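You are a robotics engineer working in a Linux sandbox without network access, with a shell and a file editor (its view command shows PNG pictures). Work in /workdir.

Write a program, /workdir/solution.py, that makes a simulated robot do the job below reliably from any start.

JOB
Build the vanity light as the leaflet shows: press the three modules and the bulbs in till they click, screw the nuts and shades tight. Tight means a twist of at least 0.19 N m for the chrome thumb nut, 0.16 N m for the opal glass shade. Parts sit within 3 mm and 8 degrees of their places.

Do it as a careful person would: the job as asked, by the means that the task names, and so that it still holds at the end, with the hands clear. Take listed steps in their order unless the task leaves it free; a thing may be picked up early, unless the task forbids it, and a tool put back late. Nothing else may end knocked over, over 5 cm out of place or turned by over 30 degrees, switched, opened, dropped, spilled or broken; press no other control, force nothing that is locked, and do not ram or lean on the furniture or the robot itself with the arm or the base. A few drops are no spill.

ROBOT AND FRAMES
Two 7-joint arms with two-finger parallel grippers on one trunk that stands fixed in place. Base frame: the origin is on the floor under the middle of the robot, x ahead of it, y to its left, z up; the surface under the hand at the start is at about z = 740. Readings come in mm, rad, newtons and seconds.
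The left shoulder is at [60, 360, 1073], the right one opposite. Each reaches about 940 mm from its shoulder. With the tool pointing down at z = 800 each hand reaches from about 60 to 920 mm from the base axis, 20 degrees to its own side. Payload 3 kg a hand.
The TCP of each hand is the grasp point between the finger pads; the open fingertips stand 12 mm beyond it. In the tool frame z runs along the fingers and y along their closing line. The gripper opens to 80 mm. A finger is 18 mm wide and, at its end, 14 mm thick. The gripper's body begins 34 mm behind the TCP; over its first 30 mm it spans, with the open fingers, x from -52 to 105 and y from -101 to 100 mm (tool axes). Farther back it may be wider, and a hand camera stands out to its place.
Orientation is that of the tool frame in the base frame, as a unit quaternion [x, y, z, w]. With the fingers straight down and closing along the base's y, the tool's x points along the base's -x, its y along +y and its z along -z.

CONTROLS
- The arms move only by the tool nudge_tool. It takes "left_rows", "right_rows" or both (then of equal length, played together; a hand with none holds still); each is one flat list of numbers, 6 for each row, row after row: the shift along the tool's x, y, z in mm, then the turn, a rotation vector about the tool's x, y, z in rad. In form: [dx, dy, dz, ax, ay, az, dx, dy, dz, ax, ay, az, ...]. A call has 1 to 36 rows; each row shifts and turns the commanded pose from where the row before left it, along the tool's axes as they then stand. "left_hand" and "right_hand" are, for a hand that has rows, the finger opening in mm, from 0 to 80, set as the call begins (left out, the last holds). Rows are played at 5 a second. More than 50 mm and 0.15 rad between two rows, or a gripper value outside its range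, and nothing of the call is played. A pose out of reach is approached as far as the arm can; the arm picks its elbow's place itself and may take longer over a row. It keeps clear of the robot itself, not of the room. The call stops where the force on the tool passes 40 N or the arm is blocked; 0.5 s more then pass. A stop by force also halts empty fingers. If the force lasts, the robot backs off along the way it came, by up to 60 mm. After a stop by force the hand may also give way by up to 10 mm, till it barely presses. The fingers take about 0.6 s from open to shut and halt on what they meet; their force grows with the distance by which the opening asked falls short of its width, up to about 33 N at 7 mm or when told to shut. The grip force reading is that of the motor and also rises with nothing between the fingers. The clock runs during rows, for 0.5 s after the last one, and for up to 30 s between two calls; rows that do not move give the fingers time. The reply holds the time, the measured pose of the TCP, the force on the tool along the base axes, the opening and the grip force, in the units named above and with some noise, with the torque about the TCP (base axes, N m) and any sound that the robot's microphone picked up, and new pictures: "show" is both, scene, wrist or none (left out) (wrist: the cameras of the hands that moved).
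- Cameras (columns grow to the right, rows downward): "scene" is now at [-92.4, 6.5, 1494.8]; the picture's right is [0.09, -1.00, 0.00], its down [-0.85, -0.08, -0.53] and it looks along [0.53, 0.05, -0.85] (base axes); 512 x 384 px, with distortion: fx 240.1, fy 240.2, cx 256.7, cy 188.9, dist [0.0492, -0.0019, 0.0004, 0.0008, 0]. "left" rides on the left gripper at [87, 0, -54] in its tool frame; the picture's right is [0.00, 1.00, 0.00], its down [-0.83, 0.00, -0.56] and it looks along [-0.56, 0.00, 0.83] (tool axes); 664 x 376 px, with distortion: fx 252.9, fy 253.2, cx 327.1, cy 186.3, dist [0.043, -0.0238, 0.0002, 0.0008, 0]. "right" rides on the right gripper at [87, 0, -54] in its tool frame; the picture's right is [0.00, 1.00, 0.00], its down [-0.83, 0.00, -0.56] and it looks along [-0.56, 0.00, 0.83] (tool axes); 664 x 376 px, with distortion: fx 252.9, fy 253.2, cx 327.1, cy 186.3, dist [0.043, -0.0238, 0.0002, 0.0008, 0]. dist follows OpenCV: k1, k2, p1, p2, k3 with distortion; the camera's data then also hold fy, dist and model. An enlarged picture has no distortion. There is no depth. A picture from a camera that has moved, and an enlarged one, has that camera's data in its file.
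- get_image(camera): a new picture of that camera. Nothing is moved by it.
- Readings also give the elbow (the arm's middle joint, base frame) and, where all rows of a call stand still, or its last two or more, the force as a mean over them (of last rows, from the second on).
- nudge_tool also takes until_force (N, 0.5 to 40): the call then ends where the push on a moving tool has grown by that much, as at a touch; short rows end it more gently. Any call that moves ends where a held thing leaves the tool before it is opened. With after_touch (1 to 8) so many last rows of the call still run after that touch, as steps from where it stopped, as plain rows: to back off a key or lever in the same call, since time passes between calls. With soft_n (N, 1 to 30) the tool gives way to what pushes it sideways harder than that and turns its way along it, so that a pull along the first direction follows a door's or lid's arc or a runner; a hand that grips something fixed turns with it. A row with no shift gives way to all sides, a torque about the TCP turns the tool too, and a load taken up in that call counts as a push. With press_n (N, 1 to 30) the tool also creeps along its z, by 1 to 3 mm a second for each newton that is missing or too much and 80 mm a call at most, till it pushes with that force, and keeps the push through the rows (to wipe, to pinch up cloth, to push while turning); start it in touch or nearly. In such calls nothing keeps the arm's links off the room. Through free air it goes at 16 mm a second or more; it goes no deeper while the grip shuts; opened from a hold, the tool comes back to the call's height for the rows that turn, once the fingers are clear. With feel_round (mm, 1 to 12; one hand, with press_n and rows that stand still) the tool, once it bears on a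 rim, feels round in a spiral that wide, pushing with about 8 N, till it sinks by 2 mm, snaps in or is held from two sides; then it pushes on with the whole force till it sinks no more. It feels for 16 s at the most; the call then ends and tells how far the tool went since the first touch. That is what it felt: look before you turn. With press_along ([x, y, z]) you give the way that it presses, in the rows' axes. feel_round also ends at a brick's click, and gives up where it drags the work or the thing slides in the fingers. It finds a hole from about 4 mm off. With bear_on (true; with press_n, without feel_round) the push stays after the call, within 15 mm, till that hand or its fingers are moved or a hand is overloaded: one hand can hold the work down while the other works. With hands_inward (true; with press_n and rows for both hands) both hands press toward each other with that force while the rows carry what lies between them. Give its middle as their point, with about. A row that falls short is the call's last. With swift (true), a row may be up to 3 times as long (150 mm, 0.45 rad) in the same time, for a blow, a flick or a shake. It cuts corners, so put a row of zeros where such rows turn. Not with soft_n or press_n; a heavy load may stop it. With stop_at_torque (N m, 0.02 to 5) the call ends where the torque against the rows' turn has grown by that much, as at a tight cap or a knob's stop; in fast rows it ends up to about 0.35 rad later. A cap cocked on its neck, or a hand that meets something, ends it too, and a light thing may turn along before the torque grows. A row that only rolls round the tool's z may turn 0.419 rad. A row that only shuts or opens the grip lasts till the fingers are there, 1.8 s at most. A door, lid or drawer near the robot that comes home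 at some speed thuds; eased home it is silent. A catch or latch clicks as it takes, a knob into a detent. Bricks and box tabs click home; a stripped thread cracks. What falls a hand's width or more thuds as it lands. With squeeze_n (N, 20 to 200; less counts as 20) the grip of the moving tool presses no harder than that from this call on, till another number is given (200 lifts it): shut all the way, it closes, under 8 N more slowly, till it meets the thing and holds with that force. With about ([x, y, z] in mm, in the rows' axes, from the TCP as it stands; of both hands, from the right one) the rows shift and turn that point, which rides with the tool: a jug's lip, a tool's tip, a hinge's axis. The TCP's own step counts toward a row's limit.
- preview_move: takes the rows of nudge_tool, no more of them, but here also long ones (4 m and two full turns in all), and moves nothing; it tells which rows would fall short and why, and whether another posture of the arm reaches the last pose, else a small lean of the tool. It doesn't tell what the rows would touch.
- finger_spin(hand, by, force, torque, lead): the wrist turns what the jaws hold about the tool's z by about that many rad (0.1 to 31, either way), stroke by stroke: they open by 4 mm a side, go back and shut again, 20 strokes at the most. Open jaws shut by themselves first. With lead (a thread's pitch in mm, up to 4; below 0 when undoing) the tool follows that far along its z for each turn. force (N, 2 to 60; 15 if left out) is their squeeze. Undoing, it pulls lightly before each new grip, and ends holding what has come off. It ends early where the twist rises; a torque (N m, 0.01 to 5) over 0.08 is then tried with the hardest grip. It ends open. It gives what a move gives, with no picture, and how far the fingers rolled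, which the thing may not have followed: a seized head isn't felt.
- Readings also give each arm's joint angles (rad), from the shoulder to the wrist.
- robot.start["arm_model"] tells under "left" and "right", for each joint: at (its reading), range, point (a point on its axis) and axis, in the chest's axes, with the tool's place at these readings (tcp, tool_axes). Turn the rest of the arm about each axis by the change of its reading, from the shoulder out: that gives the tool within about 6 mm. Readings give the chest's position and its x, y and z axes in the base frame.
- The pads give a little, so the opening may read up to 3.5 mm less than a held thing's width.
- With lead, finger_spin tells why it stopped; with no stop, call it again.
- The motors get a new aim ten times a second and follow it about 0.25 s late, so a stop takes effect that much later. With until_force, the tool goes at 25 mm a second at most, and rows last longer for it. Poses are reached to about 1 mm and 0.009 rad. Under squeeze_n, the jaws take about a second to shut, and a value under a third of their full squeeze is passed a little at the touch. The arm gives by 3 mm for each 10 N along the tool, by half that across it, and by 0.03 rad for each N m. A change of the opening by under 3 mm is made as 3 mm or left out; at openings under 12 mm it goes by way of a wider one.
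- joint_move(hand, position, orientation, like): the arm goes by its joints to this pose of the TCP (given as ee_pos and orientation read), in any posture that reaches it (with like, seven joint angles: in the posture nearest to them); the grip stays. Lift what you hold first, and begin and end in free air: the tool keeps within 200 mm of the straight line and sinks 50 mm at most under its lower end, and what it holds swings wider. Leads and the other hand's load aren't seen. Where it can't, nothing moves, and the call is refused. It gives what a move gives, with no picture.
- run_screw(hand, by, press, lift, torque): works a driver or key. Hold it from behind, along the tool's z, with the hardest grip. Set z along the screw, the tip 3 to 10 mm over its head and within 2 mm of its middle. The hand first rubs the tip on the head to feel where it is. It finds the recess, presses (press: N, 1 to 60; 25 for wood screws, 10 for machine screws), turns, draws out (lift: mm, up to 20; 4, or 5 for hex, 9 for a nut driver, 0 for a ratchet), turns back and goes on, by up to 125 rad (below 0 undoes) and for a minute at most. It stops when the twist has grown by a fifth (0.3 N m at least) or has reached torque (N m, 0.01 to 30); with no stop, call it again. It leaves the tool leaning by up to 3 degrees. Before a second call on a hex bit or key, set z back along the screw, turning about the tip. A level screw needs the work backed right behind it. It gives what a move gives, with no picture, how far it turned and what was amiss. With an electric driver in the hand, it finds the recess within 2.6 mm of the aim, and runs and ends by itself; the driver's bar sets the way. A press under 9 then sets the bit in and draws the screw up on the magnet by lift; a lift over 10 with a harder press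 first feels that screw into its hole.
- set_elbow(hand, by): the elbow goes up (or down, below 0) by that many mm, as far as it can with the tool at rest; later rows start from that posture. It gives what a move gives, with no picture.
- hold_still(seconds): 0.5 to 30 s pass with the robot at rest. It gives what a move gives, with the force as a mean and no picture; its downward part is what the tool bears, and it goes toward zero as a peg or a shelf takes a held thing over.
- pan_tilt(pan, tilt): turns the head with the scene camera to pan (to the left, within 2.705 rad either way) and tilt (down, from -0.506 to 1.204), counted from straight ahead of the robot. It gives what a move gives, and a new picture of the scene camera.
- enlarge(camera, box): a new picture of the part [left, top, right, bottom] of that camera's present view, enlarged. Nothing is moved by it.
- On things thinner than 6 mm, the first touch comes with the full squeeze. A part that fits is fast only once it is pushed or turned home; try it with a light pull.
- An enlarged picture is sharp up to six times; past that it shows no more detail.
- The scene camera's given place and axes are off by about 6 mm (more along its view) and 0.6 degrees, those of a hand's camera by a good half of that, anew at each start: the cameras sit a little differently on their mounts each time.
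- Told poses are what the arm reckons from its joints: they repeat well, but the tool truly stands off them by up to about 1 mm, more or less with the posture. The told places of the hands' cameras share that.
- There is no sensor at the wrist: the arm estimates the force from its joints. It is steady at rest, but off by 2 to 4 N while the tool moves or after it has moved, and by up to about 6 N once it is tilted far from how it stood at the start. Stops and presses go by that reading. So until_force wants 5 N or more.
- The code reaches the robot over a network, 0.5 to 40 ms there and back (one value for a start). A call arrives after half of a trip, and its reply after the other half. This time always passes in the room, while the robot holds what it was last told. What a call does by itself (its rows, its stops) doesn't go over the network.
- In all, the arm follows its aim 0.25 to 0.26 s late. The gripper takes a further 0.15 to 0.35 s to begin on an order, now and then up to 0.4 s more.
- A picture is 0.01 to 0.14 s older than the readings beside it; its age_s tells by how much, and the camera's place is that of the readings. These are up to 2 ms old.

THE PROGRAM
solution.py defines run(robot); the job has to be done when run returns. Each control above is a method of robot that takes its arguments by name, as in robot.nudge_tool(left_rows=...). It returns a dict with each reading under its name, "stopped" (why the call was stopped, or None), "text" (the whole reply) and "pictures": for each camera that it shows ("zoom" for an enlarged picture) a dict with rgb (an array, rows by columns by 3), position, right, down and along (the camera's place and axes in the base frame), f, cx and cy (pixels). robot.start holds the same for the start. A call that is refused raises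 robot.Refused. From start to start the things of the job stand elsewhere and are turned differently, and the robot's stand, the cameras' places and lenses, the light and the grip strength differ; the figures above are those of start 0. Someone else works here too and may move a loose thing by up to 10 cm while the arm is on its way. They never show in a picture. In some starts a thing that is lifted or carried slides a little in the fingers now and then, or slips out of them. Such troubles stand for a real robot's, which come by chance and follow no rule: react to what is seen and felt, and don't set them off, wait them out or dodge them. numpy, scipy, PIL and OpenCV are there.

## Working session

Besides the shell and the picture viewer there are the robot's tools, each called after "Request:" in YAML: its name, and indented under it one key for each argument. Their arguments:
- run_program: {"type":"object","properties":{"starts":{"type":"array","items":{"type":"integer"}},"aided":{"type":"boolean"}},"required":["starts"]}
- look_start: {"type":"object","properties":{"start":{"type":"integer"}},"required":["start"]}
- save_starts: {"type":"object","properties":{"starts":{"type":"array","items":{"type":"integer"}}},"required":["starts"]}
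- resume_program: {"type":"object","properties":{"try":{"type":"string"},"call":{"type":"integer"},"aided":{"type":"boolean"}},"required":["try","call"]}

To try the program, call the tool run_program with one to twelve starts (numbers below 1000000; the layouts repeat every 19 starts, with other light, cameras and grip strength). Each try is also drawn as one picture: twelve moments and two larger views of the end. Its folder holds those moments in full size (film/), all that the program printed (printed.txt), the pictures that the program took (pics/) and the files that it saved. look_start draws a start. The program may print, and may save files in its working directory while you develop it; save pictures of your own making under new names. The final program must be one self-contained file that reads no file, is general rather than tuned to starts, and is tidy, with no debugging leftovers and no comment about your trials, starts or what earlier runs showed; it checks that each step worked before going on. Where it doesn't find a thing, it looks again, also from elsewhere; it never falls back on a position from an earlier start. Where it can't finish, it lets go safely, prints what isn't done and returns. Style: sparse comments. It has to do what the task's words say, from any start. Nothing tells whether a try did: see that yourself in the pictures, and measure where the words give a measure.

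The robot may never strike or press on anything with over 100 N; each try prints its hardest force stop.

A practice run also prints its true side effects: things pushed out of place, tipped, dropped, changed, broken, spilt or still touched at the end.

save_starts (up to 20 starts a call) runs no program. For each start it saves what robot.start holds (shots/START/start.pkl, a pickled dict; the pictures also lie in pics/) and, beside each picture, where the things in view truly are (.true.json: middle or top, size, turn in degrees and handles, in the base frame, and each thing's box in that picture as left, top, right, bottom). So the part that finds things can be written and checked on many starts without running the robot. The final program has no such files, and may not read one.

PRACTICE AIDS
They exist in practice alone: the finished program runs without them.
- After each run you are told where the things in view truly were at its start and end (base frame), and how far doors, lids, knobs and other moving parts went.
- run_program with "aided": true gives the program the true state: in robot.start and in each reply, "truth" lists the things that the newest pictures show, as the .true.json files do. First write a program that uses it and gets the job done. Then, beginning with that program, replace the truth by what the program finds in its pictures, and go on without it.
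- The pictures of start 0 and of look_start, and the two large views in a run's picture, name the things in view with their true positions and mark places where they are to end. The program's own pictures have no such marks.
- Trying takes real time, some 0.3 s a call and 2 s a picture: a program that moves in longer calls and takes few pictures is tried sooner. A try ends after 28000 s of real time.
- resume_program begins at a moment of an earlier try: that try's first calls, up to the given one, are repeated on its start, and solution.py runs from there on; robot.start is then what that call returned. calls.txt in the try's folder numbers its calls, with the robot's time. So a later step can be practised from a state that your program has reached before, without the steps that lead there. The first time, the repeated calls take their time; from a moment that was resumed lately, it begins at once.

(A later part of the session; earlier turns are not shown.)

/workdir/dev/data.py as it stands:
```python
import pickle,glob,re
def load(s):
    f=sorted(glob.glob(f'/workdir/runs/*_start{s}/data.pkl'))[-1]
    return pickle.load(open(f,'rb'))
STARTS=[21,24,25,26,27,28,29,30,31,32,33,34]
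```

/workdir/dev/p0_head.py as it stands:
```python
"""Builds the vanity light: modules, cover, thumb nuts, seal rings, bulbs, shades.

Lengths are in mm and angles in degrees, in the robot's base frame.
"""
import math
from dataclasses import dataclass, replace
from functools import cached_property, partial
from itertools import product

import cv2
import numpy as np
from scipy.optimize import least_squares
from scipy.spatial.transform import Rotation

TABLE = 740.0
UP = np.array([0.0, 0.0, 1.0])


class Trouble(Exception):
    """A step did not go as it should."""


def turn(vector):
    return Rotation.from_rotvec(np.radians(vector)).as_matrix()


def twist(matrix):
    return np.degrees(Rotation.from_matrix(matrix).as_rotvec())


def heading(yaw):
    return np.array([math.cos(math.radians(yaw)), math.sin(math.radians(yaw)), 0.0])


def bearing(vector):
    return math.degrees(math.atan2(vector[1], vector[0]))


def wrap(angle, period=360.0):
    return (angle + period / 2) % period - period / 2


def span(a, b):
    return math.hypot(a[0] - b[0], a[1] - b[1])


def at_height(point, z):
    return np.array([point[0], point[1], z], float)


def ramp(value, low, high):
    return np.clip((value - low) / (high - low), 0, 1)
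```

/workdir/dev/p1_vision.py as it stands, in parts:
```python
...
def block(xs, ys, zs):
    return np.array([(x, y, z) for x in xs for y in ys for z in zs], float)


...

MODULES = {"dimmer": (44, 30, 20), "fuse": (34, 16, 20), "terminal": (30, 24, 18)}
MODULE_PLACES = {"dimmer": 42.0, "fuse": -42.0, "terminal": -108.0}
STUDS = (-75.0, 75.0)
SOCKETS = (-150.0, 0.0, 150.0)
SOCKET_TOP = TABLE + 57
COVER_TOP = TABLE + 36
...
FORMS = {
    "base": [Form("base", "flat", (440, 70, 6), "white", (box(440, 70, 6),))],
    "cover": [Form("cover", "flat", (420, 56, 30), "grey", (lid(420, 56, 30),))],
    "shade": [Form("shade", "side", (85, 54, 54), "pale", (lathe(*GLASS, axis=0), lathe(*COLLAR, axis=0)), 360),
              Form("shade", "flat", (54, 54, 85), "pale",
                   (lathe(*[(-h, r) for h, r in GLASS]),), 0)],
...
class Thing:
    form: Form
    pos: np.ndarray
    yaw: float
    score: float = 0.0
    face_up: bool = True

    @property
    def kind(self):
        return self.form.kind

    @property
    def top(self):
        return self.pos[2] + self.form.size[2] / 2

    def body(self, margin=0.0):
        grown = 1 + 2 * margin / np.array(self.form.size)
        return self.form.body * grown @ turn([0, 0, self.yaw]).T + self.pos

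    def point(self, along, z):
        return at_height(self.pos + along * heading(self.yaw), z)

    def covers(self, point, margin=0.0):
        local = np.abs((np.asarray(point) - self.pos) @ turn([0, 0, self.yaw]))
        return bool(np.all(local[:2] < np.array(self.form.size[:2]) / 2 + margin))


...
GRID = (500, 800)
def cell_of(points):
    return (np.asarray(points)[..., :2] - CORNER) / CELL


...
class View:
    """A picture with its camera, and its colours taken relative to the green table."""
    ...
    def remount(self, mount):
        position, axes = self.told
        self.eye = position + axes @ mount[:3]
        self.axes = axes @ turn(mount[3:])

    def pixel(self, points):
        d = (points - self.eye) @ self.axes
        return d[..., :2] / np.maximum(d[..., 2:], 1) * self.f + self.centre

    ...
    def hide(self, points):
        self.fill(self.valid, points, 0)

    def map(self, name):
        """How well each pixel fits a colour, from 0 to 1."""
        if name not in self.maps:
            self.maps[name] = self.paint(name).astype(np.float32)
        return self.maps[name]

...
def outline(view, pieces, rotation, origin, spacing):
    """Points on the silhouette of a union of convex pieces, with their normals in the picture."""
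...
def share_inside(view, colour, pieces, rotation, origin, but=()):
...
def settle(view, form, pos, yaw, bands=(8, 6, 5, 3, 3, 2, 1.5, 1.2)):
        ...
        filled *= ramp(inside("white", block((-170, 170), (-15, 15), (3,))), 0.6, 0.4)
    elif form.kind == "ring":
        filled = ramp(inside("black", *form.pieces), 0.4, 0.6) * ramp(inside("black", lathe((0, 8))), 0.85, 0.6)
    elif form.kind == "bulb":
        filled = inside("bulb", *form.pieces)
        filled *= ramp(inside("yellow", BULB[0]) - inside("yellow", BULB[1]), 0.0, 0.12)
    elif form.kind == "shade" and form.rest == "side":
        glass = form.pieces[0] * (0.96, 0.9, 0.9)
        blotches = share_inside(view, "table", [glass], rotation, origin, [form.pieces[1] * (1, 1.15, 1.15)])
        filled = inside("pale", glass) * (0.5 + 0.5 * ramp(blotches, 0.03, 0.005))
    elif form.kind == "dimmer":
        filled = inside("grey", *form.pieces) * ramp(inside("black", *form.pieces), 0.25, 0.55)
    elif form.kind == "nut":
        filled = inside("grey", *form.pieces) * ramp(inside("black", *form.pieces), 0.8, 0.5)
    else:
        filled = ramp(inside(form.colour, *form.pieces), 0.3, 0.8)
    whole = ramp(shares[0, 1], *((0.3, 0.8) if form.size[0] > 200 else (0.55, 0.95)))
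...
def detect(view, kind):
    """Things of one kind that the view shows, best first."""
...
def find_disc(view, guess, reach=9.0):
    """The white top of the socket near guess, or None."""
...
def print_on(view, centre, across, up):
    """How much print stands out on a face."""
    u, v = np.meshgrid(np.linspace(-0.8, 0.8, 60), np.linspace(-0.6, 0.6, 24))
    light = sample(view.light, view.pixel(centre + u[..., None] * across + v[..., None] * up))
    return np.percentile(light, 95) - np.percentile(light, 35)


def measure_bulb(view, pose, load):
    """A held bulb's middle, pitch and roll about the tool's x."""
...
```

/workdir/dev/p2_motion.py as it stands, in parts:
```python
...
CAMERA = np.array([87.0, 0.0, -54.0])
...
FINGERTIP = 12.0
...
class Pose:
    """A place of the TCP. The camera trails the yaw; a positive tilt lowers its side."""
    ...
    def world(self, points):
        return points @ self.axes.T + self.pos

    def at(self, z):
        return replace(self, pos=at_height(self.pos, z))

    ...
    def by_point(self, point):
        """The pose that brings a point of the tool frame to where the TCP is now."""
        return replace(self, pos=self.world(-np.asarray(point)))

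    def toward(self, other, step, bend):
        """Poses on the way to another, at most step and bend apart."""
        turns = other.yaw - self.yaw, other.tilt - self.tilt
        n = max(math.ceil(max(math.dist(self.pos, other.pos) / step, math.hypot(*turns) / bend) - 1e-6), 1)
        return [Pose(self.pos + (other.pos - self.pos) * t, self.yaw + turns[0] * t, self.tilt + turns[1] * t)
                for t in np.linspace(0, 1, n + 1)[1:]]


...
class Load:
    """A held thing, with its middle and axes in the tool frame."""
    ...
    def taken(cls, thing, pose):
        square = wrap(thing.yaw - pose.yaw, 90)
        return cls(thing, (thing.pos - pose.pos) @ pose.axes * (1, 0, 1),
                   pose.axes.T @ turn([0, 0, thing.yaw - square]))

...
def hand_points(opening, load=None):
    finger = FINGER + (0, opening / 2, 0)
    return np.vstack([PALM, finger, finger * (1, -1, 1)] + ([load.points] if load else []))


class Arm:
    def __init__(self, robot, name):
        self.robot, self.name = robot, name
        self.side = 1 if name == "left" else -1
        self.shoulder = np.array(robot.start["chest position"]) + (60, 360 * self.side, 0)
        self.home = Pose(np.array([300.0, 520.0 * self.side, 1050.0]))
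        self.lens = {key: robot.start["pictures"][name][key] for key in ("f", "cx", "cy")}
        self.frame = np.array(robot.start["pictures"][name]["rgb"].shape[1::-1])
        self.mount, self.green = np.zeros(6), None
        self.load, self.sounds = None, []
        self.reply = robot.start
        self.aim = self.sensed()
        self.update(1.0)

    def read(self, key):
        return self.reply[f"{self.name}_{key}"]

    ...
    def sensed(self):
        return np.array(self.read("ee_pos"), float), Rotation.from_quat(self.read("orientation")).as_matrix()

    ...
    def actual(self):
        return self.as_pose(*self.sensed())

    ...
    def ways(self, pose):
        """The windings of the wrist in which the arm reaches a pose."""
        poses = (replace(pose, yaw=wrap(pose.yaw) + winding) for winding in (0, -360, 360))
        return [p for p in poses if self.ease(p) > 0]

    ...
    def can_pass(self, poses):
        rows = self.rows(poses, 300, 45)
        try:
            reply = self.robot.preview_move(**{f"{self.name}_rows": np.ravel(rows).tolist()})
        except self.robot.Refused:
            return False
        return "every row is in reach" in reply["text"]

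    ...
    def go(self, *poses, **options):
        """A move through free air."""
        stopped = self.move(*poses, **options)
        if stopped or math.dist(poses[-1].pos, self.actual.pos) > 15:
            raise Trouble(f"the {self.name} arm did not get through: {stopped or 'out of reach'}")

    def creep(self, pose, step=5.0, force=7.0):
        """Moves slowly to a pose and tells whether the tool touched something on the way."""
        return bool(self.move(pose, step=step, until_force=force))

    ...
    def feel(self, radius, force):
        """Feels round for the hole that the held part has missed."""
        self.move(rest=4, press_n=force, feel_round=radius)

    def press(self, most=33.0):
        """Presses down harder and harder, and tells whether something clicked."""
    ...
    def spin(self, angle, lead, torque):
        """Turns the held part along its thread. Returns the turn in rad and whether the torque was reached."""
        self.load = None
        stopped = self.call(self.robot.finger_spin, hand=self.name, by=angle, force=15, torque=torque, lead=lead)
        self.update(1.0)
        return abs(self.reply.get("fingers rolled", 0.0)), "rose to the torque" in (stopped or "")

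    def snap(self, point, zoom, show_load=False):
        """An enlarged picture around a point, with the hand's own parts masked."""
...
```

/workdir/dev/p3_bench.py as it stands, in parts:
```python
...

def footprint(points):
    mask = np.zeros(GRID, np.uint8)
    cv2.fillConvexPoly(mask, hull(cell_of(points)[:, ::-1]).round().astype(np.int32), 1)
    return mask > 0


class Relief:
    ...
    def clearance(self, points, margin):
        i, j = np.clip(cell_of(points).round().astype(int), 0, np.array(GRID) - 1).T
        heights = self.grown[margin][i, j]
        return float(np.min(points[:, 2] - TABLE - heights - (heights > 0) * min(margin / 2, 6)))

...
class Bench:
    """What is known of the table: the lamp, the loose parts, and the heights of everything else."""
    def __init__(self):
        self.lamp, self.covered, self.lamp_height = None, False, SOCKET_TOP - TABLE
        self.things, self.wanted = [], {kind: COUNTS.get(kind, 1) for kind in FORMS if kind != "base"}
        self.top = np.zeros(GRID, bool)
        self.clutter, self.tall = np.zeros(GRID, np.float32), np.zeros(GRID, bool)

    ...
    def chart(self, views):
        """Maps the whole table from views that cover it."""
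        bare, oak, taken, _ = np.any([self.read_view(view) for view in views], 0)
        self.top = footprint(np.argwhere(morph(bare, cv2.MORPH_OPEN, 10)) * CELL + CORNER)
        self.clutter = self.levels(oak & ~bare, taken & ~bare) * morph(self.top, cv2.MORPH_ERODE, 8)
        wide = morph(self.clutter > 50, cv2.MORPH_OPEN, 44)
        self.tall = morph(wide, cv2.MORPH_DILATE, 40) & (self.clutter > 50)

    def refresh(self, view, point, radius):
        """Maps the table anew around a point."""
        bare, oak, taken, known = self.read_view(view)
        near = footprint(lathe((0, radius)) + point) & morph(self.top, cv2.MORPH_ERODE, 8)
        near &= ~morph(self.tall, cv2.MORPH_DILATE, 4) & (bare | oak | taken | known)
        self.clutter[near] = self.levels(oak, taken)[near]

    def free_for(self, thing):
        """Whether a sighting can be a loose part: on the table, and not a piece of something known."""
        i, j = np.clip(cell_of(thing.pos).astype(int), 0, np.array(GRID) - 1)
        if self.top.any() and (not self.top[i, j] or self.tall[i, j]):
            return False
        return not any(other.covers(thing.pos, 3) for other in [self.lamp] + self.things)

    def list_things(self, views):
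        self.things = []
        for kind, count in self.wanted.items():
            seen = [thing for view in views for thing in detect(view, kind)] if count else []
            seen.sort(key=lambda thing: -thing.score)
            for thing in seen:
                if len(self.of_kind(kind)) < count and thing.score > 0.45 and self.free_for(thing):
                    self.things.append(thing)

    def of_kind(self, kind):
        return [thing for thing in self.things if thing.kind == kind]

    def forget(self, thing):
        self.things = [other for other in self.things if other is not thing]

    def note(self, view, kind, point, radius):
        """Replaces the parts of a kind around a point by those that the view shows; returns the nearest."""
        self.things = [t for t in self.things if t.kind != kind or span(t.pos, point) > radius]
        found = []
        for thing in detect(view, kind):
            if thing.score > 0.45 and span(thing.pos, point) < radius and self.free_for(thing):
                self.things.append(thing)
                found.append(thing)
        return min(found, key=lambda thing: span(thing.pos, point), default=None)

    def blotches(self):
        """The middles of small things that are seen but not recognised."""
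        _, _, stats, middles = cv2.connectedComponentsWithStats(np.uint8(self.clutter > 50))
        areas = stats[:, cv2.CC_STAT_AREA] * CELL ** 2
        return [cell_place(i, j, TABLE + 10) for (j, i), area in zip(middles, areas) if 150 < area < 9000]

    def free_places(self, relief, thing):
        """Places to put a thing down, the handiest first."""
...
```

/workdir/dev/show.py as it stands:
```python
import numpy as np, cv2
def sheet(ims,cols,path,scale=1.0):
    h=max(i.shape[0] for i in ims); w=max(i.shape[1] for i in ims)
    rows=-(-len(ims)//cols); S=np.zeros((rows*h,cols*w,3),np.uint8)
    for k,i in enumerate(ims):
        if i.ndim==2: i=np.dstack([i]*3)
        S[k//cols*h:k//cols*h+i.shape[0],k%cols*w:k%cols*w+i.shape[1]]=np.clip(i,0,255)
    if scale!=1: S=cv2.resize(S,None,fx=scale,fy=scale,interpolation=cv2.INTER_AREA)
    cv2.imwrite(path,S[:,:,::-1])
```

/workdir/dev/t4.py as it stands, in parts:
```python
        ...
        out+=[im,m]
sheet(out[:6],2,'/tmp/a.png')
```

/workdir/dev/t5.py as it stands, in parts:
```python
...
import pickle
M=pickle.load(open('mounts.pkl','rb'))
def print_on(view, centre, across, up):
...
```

```bash
cd /workdir/dev; cat > p4_cell.py <<'E'


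# ---------------------------------------------------------------- looking, picking, putting down

STATIONS = {"left": ((600, 320, -10, 100), (320, 320, -20, 45)),
            "right": ((320, -370, -20, 45), (600, -370, -10, 100), (600, -10, -10, 100), (320, -10, -20, 45))}
FROM_ABOVE = ((0, -18), (0.3, -5), (0.6, 10))
FROM_ASIDE = ((0.7, 0), (0.8, 15))
GRIP_OVER_TOP = {"cover": -1, "nut": -2, "ring": 5.5, "bulb": -2.5, "shade": -10}
ANY_TURN = range(0, 360, 15)
RING_GAP = 41.5


@dataclass
class Plan:
    """A grip, and where the part is put down again if it first has to be moved or turned over."""
    arm: Arm
    grip: Pose
    width: float
    opening: float
    room: float
    worth: float
    place: Pose = None
    after: Thing = None


class Cell:
    """Both arms and what they know of the table."""

    def __init__(self, robot):
        self.arms = Arm(robot, "left"), Arm(robot, "right")
        self.bench = Bench()
        self.surveys = 0

    def other(self, arm):
        return self.arms[arm is self.arms[0]]

    def route(self, arm, target, opening=None):
        """The corners of a way that passes over everything on the table, or None."""
        start, relief = arm.pose, self.bench.relief()
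        hand = hand_points(max(arm.gap, opening or 0), arm.load)
        azimuth = (bearing(start.pos - arm.shoulder) + bearing(target.pos - arm.shoulder)) / 2
        middle = Pose(at_height(arm.shoulder + 430 * heading(azimuth), (start.pos[2] + target.pos[2]) / 2),
                      (start.yaw + target.yaw) / 2, (start.tilt + target.tilt) / 2)
        turning = [replace(end, pos=middle.pos) for end in (start, target)]

        def along(corners):
            return corners[:1] + [p for a, b in zip(corners, corners[1:]) for p in a.toward(b, 25, 8)]

        routes = []
        for vias in ([], [middle], turning):
            corners = [start, *vias, target]
            path = along(corners)
            hands = [p.world(hand) for p in path]
            for margin in (24, 10, 4):
                level = 12 + max(p.pos[2] - relief.clearance(h, margin) for p, h in zip(path, hands))
                raised = [p.at(max(p.pos[2], level)) for p in corners]
                if min(map(arm.ease, along(raised))) > min(arm.ease(start), 0) - 4:
                    routes.append((level + 2 * len(path) + 300 / margin, raised))
        routes.sort(key=lambda entry: entry[0])
        return next((corners for _, corners in routes if arm.can_pass(corners + [target])), None)

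    def travel(self, arm, targets, opening=None, alone=True):
        """Goes to the first of the targets to which there is a way."""
        if alone:
            self.park(self.other(arm))
        for target in islice(targets, 8):
            corners = self.route(arm, target, opening)
            if corners:
                if corners[0].pos[2] > arm.pose.pos[2] + 2:
                    arm.go(corners[0], step=25)
                arm.go(*corners[1:], opening=opening)
                if corners[-1].pos[2] > target.pos[2] + 1:
                    arm.go(target, step=25)
                return target
        raise Trouble(f"the {arm.name} arm has no way to its goal")

    def park(self, arm):
        if math.dist(arm.pose.pos, arm.home.pos) > 30:
            self.travel(arm, [arm.home], alone=False)

    def roomy(self, arm, poses):
        """Those of the poses that the arm reaches with room to spare, in their order."""
        relief, hand = self.bench.relief(), hand_points(arm.gap, arm.load)
        for pose in poses:
            for way in sorted(arm.ways(pose), key=lambda p: abs(p.yaw - arm.pose.yaw)):
                if arm.ease(way) > 8 and relief.clearance(way.world(hand), 16) > 5:
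                    yield way

    def look(self, arm, point, height, zoom, yaw, spread=180, leans=FROM_ABOVE):
        options = []
        for (back, tilt), turned, higher in product(leans, range(-spread, spread + 1, 30), (0, 70, 150)):
            eye = point + (height + higher) * (UP - back * heading(yaw + turned))
            options.append((400 * back + 2 * higher + 0.5 * abs(turned),
                            Pose(eye, yaw + turned, tilt).by_point(CAMERA)))
        options.sort(key=lambda entry: entry[0])
        self.travel(arm, self.roomy(arm, [pose for _, pose in options]))
        return arm.snap(point, zoom * math.dist(arm.pose.world(CAMERA), point) / height)

    def overview(self):
        """Pictures of the whole table, each time from slightly different places."""
        shift = ((0, 0), (-40, 60), (30, -60))[self.surveys % 3]
        self.surveys += 1
        views = []
        for arm in self.arms:
            for x, y, tilt, ahead in STATIONS[arm.name]:
                eye = np.array([x + shift[0], y + shift[1], 1140.0])
                self.travel(arm, [Pose(eye, 0, tilt).by_point(CAMERA)], 80)
                views.append((arm, arm.snap(at_height(eye + (ahead, 0, 0), TABLE), 1.4)))
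        return views

    def find_lamp(self, views):
        bench = self.bench
        seen = [(thing, view) for view in views for thing in detect(view, "cover" if bench.covered else "base")]
        if bench.lamp:
            seen = [(thing, view) for thing, view in seen if span(thing.pos, bench.lamp.pos) < 130]
        if not seen:
            raise Trouble("the lamp's base is not in sight")
        thing, view = max(seen, key=lambda entry: entry[0].score)
        if bench.lamp:
            yaw = bench.lamp.yaw + wrap(thing.yaw - bench.lamp.yaw, 180)
        else:
            frame = [block((-128, -88), (-18, 18), (9,))]
            yaw = max((thing.yaw, thing.yaw + 180),
                      key=lambda yaw: share_inside(view, "blue", frame, turn([0, 0, yaw]), thing.pos))
        bench.lamp = Thing(FORMS["base"][0], at_height(thing.pos, TABLE + 3), yaw)

    def calibrate(self, arm):
        lamp = self.bench.lamp
        views = []
        for turned, z in ((0, 930), (0, 840), (170, 840), (170, 930)):
            pose = Pose(lamp.point(0, z), wrap(lamp.yaw - 90, 180) - arm.side * turned)
            nearer = [replace(pose, pos=pose.pos + (0, arm.side * by, 0)) for by in (0, 50, 100)]
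            self.travel(arm, [p for p in nearer if arm.ease(p) > 0])
            views.append(arm.snap(lamp.point(0, SOCKET_TOP), 1.3))
        arm.mount, self.bench.lamp = calibrate(views, lamp)
        arm.calibrated = True

    def survey(self):
        """Finds the lamp and the loose parts, and maps the table."""
        sights = self.overview()
        views = [view for _, view in sights]
        self.find_lamp(views)
        for arm in reversed(self.arms):
            if not arm.calibrated:
                self.calibrate(arm)
        for arm, view in sights:
            view.remount(arm.mount)
        self.bench.things = []
        self.bench.chart(views)
        self.bench.list_things(views)
        self.bench.chart(views)

    def measure_lamp(self, arm, along, sockets):
        """Corrects the lamp's place by the socket tops, as this arm sees them."""
        lamp = self.bench.lamp
        for first in (0.6 * along, along):
            poses = [Pose(lamp.point(u, z) + 35 * heading(lamp.yaw + turned), lamp.yaw + turned)
                     for u in (first, first + 70 * arm.side, first + 140 * arm.side)
                     for turned in (-90, 90) for z in (930, 970)]
            self.travel(arm, self.roomy(arm, poses))
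            view = arm.snap(lamp.point(first, SOCKET_TOP), 1.3)
            discs = [(u, find_disc(view, lamp.point(u, SOCKET_TOP))) for u in sockets]
            discs = [(u, disc) for u, disc in discs if disc is not None]
            if len(discs) < min(2, len(sockets)):
                continue
            yaw = bearing(discs[-1][1] - discs[0][1]) if len(discs) > 1 else lamp.yaw
            middles = np.array([disc - u * heading(yaw) for u, disc in discs])
            if np.ptp(middles, axis=0).max() < 2:
                middle = np.average(middles, 0, [1 / (abs(u - along) + 40) for u, _ in discs])
                self.bench.lamp = replace(lamp, pos=at_height(middle, lamp.pos[2]), yaw=yaw)
                return
        self.bench.stale = True
        raise Trouble("the sockets are not where they were")

    def sight(self, arm, kind, point, yaw):
        """Measures the part at a point from close by; looks around if it has gone."""
        height, zoom, radius = (300, 1.0, 120) if kind == "cover" else (190, 2.0, 45)
        for _ in range(3):
            view = self.look(arm, point, height, zoom, yaw)
            thing = self.bench.note(view, kind, point, radius)
            self.bench.refresh(view, point, 130)
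            if thing and span(thing.pos, point) < 25:
                return self.read_label(arm, thing, view) if kind in MODULES else thing
            if not thing:
                view = self.look(arm, point, 380, 1.3, 0)
                thing = self.bench.note(view, kind, point, 170)
                self.bench.refresh(view, point, 170)
            if not thing:
                return None
            point = thing.pos
        return None

    def read_label(self, arm, thing, view):
        """Finds a module's printed face. One that does not lie flat gets a yaw with that face on its left."""
        length, width, height = np.array(thing.form.size) / 2
        across = heading(thing.yaw) * length
        if thing.form.rest == "flat":
            thing.face_up = print_on(view, thing.pos + UP * height, across, heading(thing.yaw + 90) * width) > 0.22
            return thing
        if abs(wrap(thing.yaw - 90 - bearing(thing.pos - arm.shoulder) + 45 * arm.side)) > 90:
            thing.yaw += 180
        view = self.look(arm, thing.pos, 140, 4, thing.yaw - 90, 30, FROM_ASIDE)
        if print_on(view, thing.pos + heading(thing.yaw + 90) * width, across, UP * height) < 0.4:
            thing.yaw += 180
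        return thing

    def grips(self, thing, relief, arms, turns, tilts=(0,), ahead=0.0, z=None):
        """The grips on a thing that are in reach and have room."""
        if z is None:
            lying_shade = thing.kind == "shade" and thing.form.rest == "side"
            z = max(thing.top + GRIP_OVER_TOP.get(thing.kind, 4) - 10 * lying_shade, TABLE + 14)
        for arm, turned, tilt, higher in product(arms, turns, tilts, (0, 3.8)):
            yaw, width = thing.yaw + turned, thing.form.size[0 if turned % 180 else 1]
            for grip in arm.ways(Pose(at_height(thing.pos + ahead * heading(yaw), z + higher), yaw, tilt)):
                ease = min(arm.ease(grip), 80)
                for spare in (16, 9):
                    room = relief.room(grip.world(hand_points(width + spare)))
                    if room and ease > 3:
                        worth = min(room, 12) + 0.4 * spare + ease / 10 - 2.5 * higher - abs(tilt - tilts[0]) / 2
                        yield Plan(arm, grip, width, width + spare, room, worth - abs(grip.yaw) / 100)

    def offers(self, thing, relief, wanted):
        """Grips by which a thing can be fitted, or else be turned the right way up."""
        if thing.kind == "shade" and thing.form.rest == "side":
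            return self.grips(thing, relief, self.arms, (0,), (20, 10), -22)
        if thing.kind in MODULES and not (thing.form.rest == "flat" and thing.face_up):
            return self.grips(thing, relief, self.arms, (-90,), (25, 18), -3, max(thing.pos[2] + 5, TABLE + 16.5))
        return wanted(thing, relief)

    def places(self, arm, load, grip, tilt, opening, relief):
        """Poses in which a load stands on a free part of the table."""
        hand = hand_points(opening, load)
        turns = sorted(range(-180, 180, 30), key=abs)
        for place, turned in product(self.bench.free_places(relief, load.thing)[:200], turns):
            pose = Pose(place, grip.yaw + turned, tilt).by_point(load.offset)
            pose = pose.raised(TABLE - pose.world(load.points)[:, 2].min())
            for way in arm.ways(pose):
                if (arm.ease(way) > 25 and relief.room(way.raised(4).world(hand)) >= 16
                        and self.bench.bears(way.world(load.points))):
                    yield way

    def choose(self, thing, wanted, looker):
        """The best next move for a thing."""
        relief = self.bench.relief(without=thing)

        def best(plans):
            return sorted(plans, key=lambda plan: -plan.worth - 6 * (plan.arm is looker))[:6]

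        def passable(plan, *more):
            corners = [plan.grip.at(900), plan.grip, *more]
            return plan.arm.can_pass(corners) or plan.arm.can_pass([plan.arm.middle] + corners)

        def put_down(plan, tilt, form):
            load = Load.taken(thing, plan.grip)
            for place in self.places(plan.arm, load, plan.grip, tilt, plan.opening, relief):
                after = Thing(form, at_height(place.world(load.offset), TABLE + form.size[2] / 2),
                              thing.yaw + place.yaw - plan.grip.yaw, face_up=thing.face_up or tilt != plan.grip.tilt)
                handy = any(p.room >= 10 and p.arm.ease(p.grip) > 25 for p in self.offers(after, relief, wanted))
                if handy and passable(plan, plan.grip.at(860), place.at(860), place):
                    return replace(plan, place=place, after=after)
            return None

        for plan in best(self.offers(thing, relief, wanted)):
            if not passable(plan):
                continue
            if not plan.grip.tilt:
                return plan
            tilt = plan.grip.tilt * 0.8 - 86 if thing.kind == "shade" else -49
            plan = put_down(plan, tilt, next(form for form in FORMS[thing.kind] if form.rest == "flat"))
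            if plan:
                return plan
        turns = ANY_TURN if not thing.form.period else (0, 90, 180, 270) if thing.kind in MODULES else (0, 180)
        for plan in best(self.grips(thing, relief, self.arms, turns, (0, 15, -15))):
            plan = passable(plan) and put_down(plan, plan.grip.tilt, thing.form)
            if plan:
                return plan
        raise Trouble(f"there is no room to grip the {thing.kind}")

    def leads(self, kind, wanted):
        """Where to look for a part, the likeliest first: (arm, point, yaw)."""
        def nearest(point):
            return min(self.arms, key=lambda arm: span(arm.shoulder, point))

        for again in (False, True):
            if again:
                self.survey()
            ranked = []
            for thing in self.bench.of_kind(kind):
                plans = self.offers(thing, self.bench.relief(without=thing), wanted)
                plan = max(plans, key=lambda plan: plan.worth, default=None)
                arm = plan.arm if plan else nearest(thing.pos)
                yaw = thing.yaw + 90 if kind == "cover" else plan.grip.yaw if plan else 0
                worth = (plan.worth if plan else -20) - 15 * thing.failures + 10 * (thing.form.rest == "flat")
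                ranked.append((-worth, (arm, thing.pos, yaw)))
            yield from (lead for _, lead in sorted(ranked, key=lambda entry: entry[0]))
            yield from ((nearest(point), point, 0) for point in self.bench.blotches()[:4])

    def locate(self, kind, wanted):
        for arm, point, yaw in self.leads(kind, wanted):
            thing = self.sight(arm, kind, point, yaw)
            if thing:
                plan = self.choose(thing, wanted, arm)
                if plan.arm is arm:
                    return thing, plan
                thing = self.sight(plan.arm, kind, thing.pos, thing.yaw + 90 if kind == "cover" else plan.grip.yaw)
                if thing:
                    return thing, self.choose(thing, wanted, plan.arm)
        raise Trouble(f"no {kind} is in sight")

    def fetch(self, kind, wanted, before=None):
        """Picks up a part by one of the wanted grips, after moving it or turning it over if need be."""
        for _ in range(6):
            thing, plan = self.locate(kind, wanted)
            if before and not plan.place:
                before(plan.arm)
            self.pick(thing, plan)
            if not plan.place:
                return plan.arm
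            self.put_down(plan.arm, [plan.place], plan.after)
        raise Trouble(f"the {kind} would not lie handily")

    def pick(self, thing, plan):
        arm, grip = plan.arm, plan.grip
        self.travel(arm, [grip.at(thing.top + 34)], plan.opening)
        view = arm.snap(thing.pos, 2)
        if share_inside(view, thing.form.colour, thing.form.pieces, turn([0, 0, thing.yaw]), thing.pos) < 0.3:
            raise Trouble(f"the {thing.kind} has been moved")
        thing.failures += 1
        if arm.creep(grip.raised(8)) or arm.creep(grip, 3):
            raise Trouble(f"the fingers met something on their way to the {thing.kind}")
        load = Load.taken(thing, arm.actual)
        arm.grip(RING_GAP if thing.kind == "ring" else 0)
        if abs(arm.gap + 1.2 - plan.width) > 2.6:
            arm.grip(plan.opening)
            raise Trouble(f"the fingers did not close on the {thing.kind}")
        arm.load = replace(load, gap=arm.gap)
        self.bench.forget(thing)
        arm.go(grip.raised(25), step=12)

    def put_down(self, arm, places, after):
        place = self.travel(arm, (place.raised(20) for place in places)).raised(-20)
        arm.creep(place.raised(-6), 3)
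        middle = arm.actual.world(arm.load.offset)
        self.let_go(arm, 26 if after.kind == "shade" else 14)
        self.bench.things.append(replace(after, pos=at_height(middle, after.pos[2])))

    def let_go(self, arm, spare=10):
        arm.load = None
        arm.grip(arm.gap + spare)
        arm.go(arm.pose.raised(40), step=15)

    def recover(self):
        """Puts down whatever is held, and looks at the table afresh if need be."""
        for arm in self.arms:
            if arm.load:
                thing, load = arm.load.thing, arm.load
                upright_bulb = thing.kind == "bulb" and abs(load.axes[2, 0]) > 0.7
                tilt = -50 if upright_bulb else math.degrees(math.atan2(load.axes[0, 2], -load.axes[2, 2]))
                self.put_down(arm, self.places(arm, load, arm.pose, tilt, arm.gap + 14, self.bench.relief()), thing)
        if self.bench.stale:
            self.survey()
            self.bench.stale = False
E
cat > p5_job.py <<'E'


# ---------------------------------------------------------------- the job

RING_TOP = COVER_TOP + 8
NUT_TWIST = 0.3
SHADE_TWIST = 0.3


class Job(Cell):
    def __init__(self, robot):
        super().__init__(robot)
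        self.open_sockets = list(SOCKETS)

    def arms_for(self, along, z):
        point = self.bench.lamp.point(along, z)
        return [arm for arm in self.arms if arm.ease(Pose(point, bearing(point - arm.shoulder))) > 10]

    def line_up(self, arm, along, z, turns, first_contact):
        """Lowers the held part onto its seat till it touches. Returns the pose in which it would sit home."""
        lamp = self.bench.lamp
        seats = [way for turned in turns
                 for way in arm.ways(Pose(lamp.point(along, z), lamp.yaw + turned).by_point(arm.load.offset))]
        seats.sort(key=lambda seat: abs(seat.yaw - arm.pose.yaw) - 3 * min(arm.ease(seat), 40))
        above = TABLE + self.bench.lamp_height + 14 - (z + arm.load.thing.form.size[0 if arm.load.thing.kind == "bulb" else 2] / -2)
        seat = self.travel(arm, [seat.raised(above) for seat in seats]).raised(-above)
        for height, step in ((first_contact + 10, 5), (first_contact + 6, 2), (first_contact + 3, 2), (-4, 2)):
            if arm.creep(seat.raised(height), step):
                break
        return seat

    @staticmethod
    def shortfall(arm, seat):
        return arm.actual.pos[2] - seat.pos[2]

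    def feel_into(self, arm, seat, slack):
        """Makes sure that the held part has entered its seat to within slack of home."""
        for radius in (3, 5):
            if self.shortfall(arm, seat) > slack:
                arm.feel(radius, 10)
        return self.shortfall(arm, seat) <= slack

    def click_in(self, arm, seat, slack):
        arm.sounds.clear()
        self.feel_into(arm, seat, slack)
        if not (arm.clicked or arm.press()):
            arm.feel(4, 10)
            if not (arm.clicked or arm.press()):
                raise Trouble(f"the {arm.load.thing.kind} did not click")
        self.let_go(arm)

    def probe(self, arm, point, opening):
        """The height at which the fingertips meet something when they come down on a point."""
        pose = Pose(point + UP * FINGERTIP, arm.pose.yaw)
        arm.go(pose.at(max(arm.pose.pos[2], pose.pos[2] + 36)), opening=opening, rest=3)
        arm.creep(pose.raised(6)) or arm.creep(pose.raised(-10), 2)
        height = arm.actual.pos[2] - FINGERTIP
        arm.go(arm.pose.raised(36), step=15)
        return height

    def screw_tight(self, arm, seat, lead, turns, torque):
        kind = arm.load.thing.kind
        if not self.feel_into(arm, seat, lead * turns + 3):
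            raise Trouble(f"the {kind} did not find its thread")
        rolled, tight = 0.0, False
        while not tight and rolled < 2 * math.pi * (turns + 2):
            angle, tight = arm.spin(min(25.0, 2 * math.pi * (turns + 2.5) - rolled), lead, torque)
            rolled += max(angle, 1.0)
        arm.go(arm.pose.raised(30), step=15)
        if not tight:
            raise Trouble(f"the {kind} did not come tight")

    def fit_module(self, kind):
        along, z = MODULE_PLACES[kind], TABLE + 8 + MODULES[kind][2] / 2
        arm = self.fetch(kind, partial(self.grips, arms=self.arms_for(along, z + 14), turns=(0, 180)))
        self.measure_lamp(arm, along, self.open_sockets)
        self.click_in(arm, self.line_up(arm, along, z, (0, 180), 5), 2.8)

    def fit_cover(self):
        arm = self.fetch("cover", partial(self.grips, arms=self.arms_for(0, COVER_TOP), turns=(0, 180)),
                         partial(self.measure_lamp, along=0, sockets=self.open_sockets))
        seat = self.line_up(arm, 0, COVER_TOP - 15, (0, 180), 22)
        if not self.feel_into(arm, seat, 6):
            raise Trouble("the cover did not go over the sockets")
        arm.press(10)
        self.let_go(arm)
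        self.bench.covered = True

    def fit_nut(self, along):
        z = COVER_TOP + 8
        arm = self.fetch("nut", partial(self.grips, arms=self.arms_for(along, z + 6), turns=ANY_TURN))
        self.measure_lamp(arm, along, self.open_sockets)
        self.screw_tight(arm, self.line_up(arm, along, z, (-90,  90), 15), 1.0, 6, NUT_TWIST)
        if abs(self.probe(arm, self.bench.lamp.point(along, z + 8), 0) - z - 8) > 2.5:
            raise Trouble("the nut does not sit on the cover")

    def fit_ring(self, along):
        arm = self.fetch("ring", partial(self.grips, arms=self.arms_for(along, RING_TOP), turns=ANY_TURN))
        self.measure_lamp(arm, along, self.open_sockets)
        self.line_up(arm, along, RING_TOP - 4, (-90, 90), 22)
        self.let_go(arm, 14)
        if abs(self.probe(arm, self.bench.lamp.point(along, RING_TOP), 33) - RING_TOP) > 3:
            raise Trouble("the ring does not lie on the cover")

    def hand_over(self, giver):
        """Passes a bulb to the other hand, which takes it by its tip. Returns that arm."""
        taker, load, relief = self.other(giver), giver.load, self.bench.relief()
        hand = hand_points(40)
        lamp = self.bench.lamp
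        poses = [Pose(at_height(lamp.pos - (back, 0.5 * lamp.pos[1], 0), z), -90 * giver.side, 45)
                 for z in (850, 880, 920) for back in (150, 190, 230)]
        poses = [p for p in poses if all(
            arm.ease(q) > 30 and relief.clearance(q.world(hand), 24) > 10
            for arm, q in ((giver, p), (taker, replace(p, yaw=-p.yaw))))]
        meeting = self.travel(giver, [replace(p, tilt=-35) for p in poses])
        view = giver.snap(giver.actual.world(load.offset + (8, 0, 0)), 4.5, show_load=True)
        offset, pitch, roll, match = measure_bulb(view, giver.actual, load)
        giver.go(replace(meeting, tilt=45))
        pos, axes = giver.sensed()
        middle, axes = pos + axes @ offset, axes @ turn([0, pitch, 0]) @ turn([roll, 0, 0])
        along, yaw = axes[:, 0], -meeting.yaw
        grip = Pose(middle - along * max(19, offset[0] + 25), yaw,
                    math.degrees(math.atan2(along @ heading(yaw), -along[2])))
        self.travel(taker, [grip.by_point((0, 0, 90))], 34, alone=False)
        if any(taker.creep(grip.by_point((0, 0, back))) for back in (30, 8, 0)):
            taker.go(grip.by_point((0, 0, 90)))
            raise Trouble("the hands met")
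        pos, tool = taker.sensed()
        taker.grip(0)
        if abs(taker.gap - 15) > 2.5:
            taker.grip(34)
            taker.go(grip.by_point((0, 0, 90)))
            raise Trouble("the second hand missed the bulb")
        taker.load = Load(load.thing, (middle - pos) @ tool * (1, 0, 1), tool.T @ axes, taker.gap)
        giver.load = None
        giver.grip(34)
        giver.go(giver.pose.by_point((0, 0, 110)), step=25)
        return taker

    def fit_bulb(self, along):
        z = SOCKET_TOP + 19
        givers = [self.other(arm) for arm in self.arms_for(along, z + 19)]
        arm = self.hand_over(self.fetch("bulb", partial(self.grips, arms=givers, turns=(180,), ahead=-8)))
        self.measure_lamp(arm, along, self.open_sockets)
        tab = bearing(arm.load.axes[:, 2] * (-1, 1, 1))
        self.click_in(arm, self.line_up(arm, along, z, (-tab, 180 - tab), 9), 4)
        self.bench.lamp_height = z + 27 - TABLE

    def fit_shade(self, along):
        z = RING_TOP + 42
        arm = self.fetch("shade", partial(self.grips, arms=self.arms_for(along, z + 33), turns=ANY_TURN))
        self.measure_lamp(arm, along, self.open_sockets)
        self.screw_tight(arm, self.line_up(arm, along, z, (-90, 90), 14), 2.0, 3, SHADE_TWIST)
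        self.bench.lamp_height = z + 43 - TABLE
        if abs(self.probe(arm, self.bench.lamp.point(along, z + 42.5), 40) - z - 42.5) > 2.5:
            raise Trouble("the shade does not sit on its ring")
        self.open_sockets.remove(along)

    def steps(self):
        steps = [(kind, partial(self.fit_module, kind)) for kind in MODULES] + [("cover", self.fit_cover)]
        for kind, fit_one, places in (("nut", self.fit_nut, STUDS), ("ring", self.fit_ring, SOCKETS),
                                      ("bulb", self.fit_bulb, SOCKETS), ("shade", self.fit_shade, SOCKETS)):
            steps += [(kind, partial(fit_one, along)) for along in places]
        return steps

    def attempt(self, step, tries=4):
        for _ in range(tries):
            try:
                self.recover()
                step()
                return True
            except Trouble as trouble:
                print(f"{trouble}; trying again")
        return False

    def build(self):
        steps = self.steps()
        while steps and self.attempt(steps[0][1]):
            self.bench.wanted[steps.pop(0)[0]] -= 1
        self.attempt(lambda: [self.park(arm) for arm in self.arms])
        print("not fitted: " + ", ".join(kind for kind, _ in steps) if steps else "the vanity light is built")


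def run(robot):
    Job(robot).build()
E
python3 - <<'E'
s=open('p0_head.py').read().replace('from itertools import product','from itertools import islice, product'); open('p0_head.py','w').write(s)
s=open('p1_vision.py').read().replace('''    face_up: bool = True
''','''    face_up: bool = True
    failures: int = 0
'''); open('p1_vision.py','w').write(s)
s=open('p2_motion.py').read().replace('''        self.mount, self.green = np.zeros(6), None
''','''        self.mount, self.calibrated, self.green = np.zeros(6), False, None
''').replace('''        self.lens =''','''        self.middle = Pose(np.array([470.0, 300.0 * self.side, 950.0]))
        self.lens ='''); open('p2_motion.py','w').write(s)
s=open('p3_bench.py').read().replace('''        self.top = np.zeros(GRID, bool)
''','''        self.top, self.stale = np.zeros(GRID, bool), True
''').replace('''    def free_for(self, thing):''','''    def bears(self, points):
        return bool(self.top[cell_index(points)].all())

    def free_for(self, thing):''').replace('''        i, j = np.clip(cell_of(thing.pos).astype(int), 0, np.array(GRID) - 1)
        if self.top.any() and (not self.top[i, j] or self.tall[i, j]):''','''        if not self.bears(thing.pos) or self.tall[cell_index(thing.pos)]:''').replace('''        i, j = np.clip(cell_of(points).round().astype(int), 0, np.array(GRID) - 1).T
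        heights = self.grown[margin][i, j]''','''        heights = self.grown[margin][cell_index(points)]''').replace('''def footprint(points):''','''def cell_index(points):
    return tuple(np.clip(cell_of(points).round().astype(int), 0, np.array(GRID) - 1).T)


def footprint(points):''').replace('''        self.things = [t for t in self.things if t.kind != kind or span(t.pos, point) > radius]
''','''        stale = [t for t in self.of_kind(kind) if span(t.pos, point) < radius]
        self.things = [t for t in self.things if t not in stale]
''').replace('''                self.things.append(thing)
                found.append(thing)''','''                thing.failures = sum(t.failures for t in stale if span(t.pos, thing.pos) < 25)
                self.things.append(thing)
                found.append(thing)''')
open('p3_bench.py','w').write(s)
E
cat > vis.py <<'E'
import sys; sys.path.insert(0,'/workdir/dev')
exec(''.join(open('/workdir/dev/'+f).read() for f in ('p0_head.py','p1_vision.py','p2_motion.py','p3_bench.py','p4_cell.py','p5_job.py')))
from data import *
from show import sheet
np.set_printoptions(precision=2,suppress=True,linewidth=170)
def fingers(v,q,gap=80):
    p,R=q['pose']
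    for s in (-1,1):
        pts=np.vstack([block((-11,11),(s*(gap/2-2),s*(gap/2+17)),(13.5,-8)),block((-15,15),(s*gap/2,s*(gap/2+32)),(-34,))])
        v.hide(pts@R.T+p)
def mk(q,mount=np.zeros(6)):
    v=View(q,mount); fingers(v,q); return v
def draw(img,v,t,col=(255,0,255)):
    R=turn([0,0,t.yaw]); pts,_=outline(v,t.form.pieces,R,t.pos,3.)
    for u in v.pixel(pts@R.T+t.pos).round().astype(int):
        if 0<=u[0]<img.shape[1] and 0<=u[1]<img.shape[0]: img[u[1],u[0]]=col
    u=v.pixel(t.pos).astype(int); cv2.putText(img,f"{t.kind[:3]} {t.form.rest[0]} {t.score:.2f}",(int(u[0])-20,int(u[1])-14),0,0.4,(255,255,0),1)
NAME={'base':'base','cover':'cover','ring':'ring','module':'dimmer','carrier':'fuse','block':'terminal','nut':'nut','bulb':'bulb','shade':'shade'}
def kind(t): return NAME.get(t['name'].split()[-1])
def mapimg(b):
    h=b.relief().heights; im=np.zeros(GRID+(3,),np.uint8); im[b.top]=(30,70,40)
    im[h>0]=(200,140,60); im[h>7]=(230,230,90); im[h>27]=(120,160,255); im[h>50]=(255,255,255); im[(b.clutter>50)]=(255,60,60); im[b.tall]=(200,0,200)
    return np.ascontiguousarray(im[::-1,::-1])
E
cat > t6.py <<'E'
from vis import *
import pickle,time
M=pickle.load(open('mounts.pkl','rb')); ims=[]
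for s in [int(a) for a in sys.argv[1:]] or STARTS:
    D=load(s); vs=[mk(q,M[s,q['hand']][:6]) for q in D['survey']]; x=M[s,'left']
    b=Bench(); b.lamp=Thing(FORMS['base'][0],np.r_[x[6:8],743.],x[8]); t0=time.time()
    b.chart(vs); b.list_things(vs); b.chart(vs); o=[]
    for t in D['things']:
        k=kind(t)
        if k=='base': continue
        m=[x for x in b.of_kind(k) if span(x.pos,t['centre'])<12]
        if not m: o.append(f"MISS {k}{t['centre'][:2]}")
        elif m[0].score<0.6 or span(m[0].pos,t['centre'])>4: o.append(f"{k} {m[0].score:.2f}/{span(m[0].pos,t['centre']):.0f}")
    o+=[f"FALSE {x.kind}{x.pos[:2]} {x.score:.2f}" for x in b.things if not any(kind(t)==x.kind and span(x.pos,t['centre'])<12 for t in D['things'])]
    print(s,round(time.time()-t0),o,'blotches',[p[:2].astype(int).tolist() for p in b.blotches()]); ims.append(mapimg(b)[30:480,40:760])
sheet(ims,3,'/tmp/a.png',0.65)
E
python3 t6.py
```

```text
21 19 ['ring 0.75/9', 'bulb 0.49/1'] blotches [[564, -10], [704, -280], [742, 152], [752, 84], [771, -54], [773, 87]]
24 20 ['ring 0.82/9', 'bulb 0.59/0', 'shade 0.57/1'] blotches [[587, -359], [619, -306], [621, -360], [622, -402], [621, -267], [683, -92], [690, 46], [713, 48], [908, 500]]
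25 20 ['ring 0.70/6', 'MISS bulb[492.0, -352.0]', 'MISS bulb[458.0, -163.0]', 'MISS bulb[347.0, -452.0]', 'shade 0.59/4', 'shade 0.58/2', 'shade 0.57/4'] blotches [[348, -451], [461, -162], [495, -356], [554, -385], [611, 20], [618, -126], [881, 466]]
26 18 ['cover 0.46/1', 'ring 0.89/5', 'ring 0.87/5', 'ring 0.86/5', 'MISS terminal[300.0, -355.0]', 'bulb 0.47/2', 'MISS bulb[242.0, -298.0]', 'shade 0.47/2', 'MISS shade[280.0, 300.0]', 'shade 0.52/3'] blotches [[248, -307], [282, 306], [300, -356], [504, -299], [534, 130], [552, -78], [540, -7], [540, 64], [562, -10], [560, 66]]
27 18 ['bulb 0.58/1', 'bulb 0.48/1', 'shade 0.59/6', 'shade 0.59/3'] blotches [[546, -11], [650, -303], [673, -243], [691, -55], [692, 12], [692, 88], [714, 15], [715, 90]]
28 18 ['ring 0.78/8', 'ring 0.86/5', 'MISS bulb[420.0, -301.0]', 'MISS bulb[517.0, -274.0]', 'MISS bulb[473.0, -213.0]'] blotches [[423, -303], [473, -213], [519, -275], [639, -346], [657, -273], [704, 78]]
29 17 ['ring 0.64/5', 'ring 0.74/9', 'dimmer 0.71/4', 'MISS bulb[845.0, -368.0]', 'MISS bulb[494.0, -430.0]', 'shade 0.49/2', 'shade 0.57/2', 'shade 0.47/4'] blotches [[496, -431], [704, -386], [742, -134], [754, -63], [778, 72], [776, -67], [844, -368]]
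30 17 ['ring 0.85/5', 'MISS bulb[740.0, -249.0]', 'bulb 0.50/2', 'MISS bulb[489.0, -459.0]'] blotches [[489, -459], [704, -389], [740, -248], [767, -185], [777, -117], [788, 23], [784, -43], [798, -122], [804, -44]]
31 18 ['ring 0.80/5', 'MISS bulb[459.0, -391.0]', 'MISS bulb[698.0, -275.0]', 'bulb 0.57/1', 'shade 0.57/1', 'shade 0.57/2'] blotches [[462, -392], [602, -278], [622, -351], [648, 147], [674, 8], [701, -274], [689, -58], [695, 12], [899, 607]]
32 17 ['ring 0.88/5', 'ring 0.91/4', 'shade 0.50/2', 'shade 0.58/2', 'shade 0.65/8'] blotches [[550, -282], [574, -346], [615, -114], [631, 28], [647, 92], [652, 27], [874, 579]]
33 18 ['ring 0.90/7', 'shade 0.59/1', 'shade 0.59/2'] blotches [[532, -250], [575, -312], [607, -349], [633, 49], [635, -16], [655, -159], [657, -16], [912, 495]]
34 18 ['ring 0.83/7', 'terminal 0.80/4', 'MISS bulb[531.0, -424.0]', 'MISS bulb[498.0, -263.0]', 'MISS bulb[640.0, -354.0]', 'shade 0.80/11'] blotches [[496, -267], [531, -430], [593, -400], [578, -337], [580, -302], [626, -366], [612, -301], [638, 117], [636, 46], [651, -32], [658, 46], [907, 499]]
```

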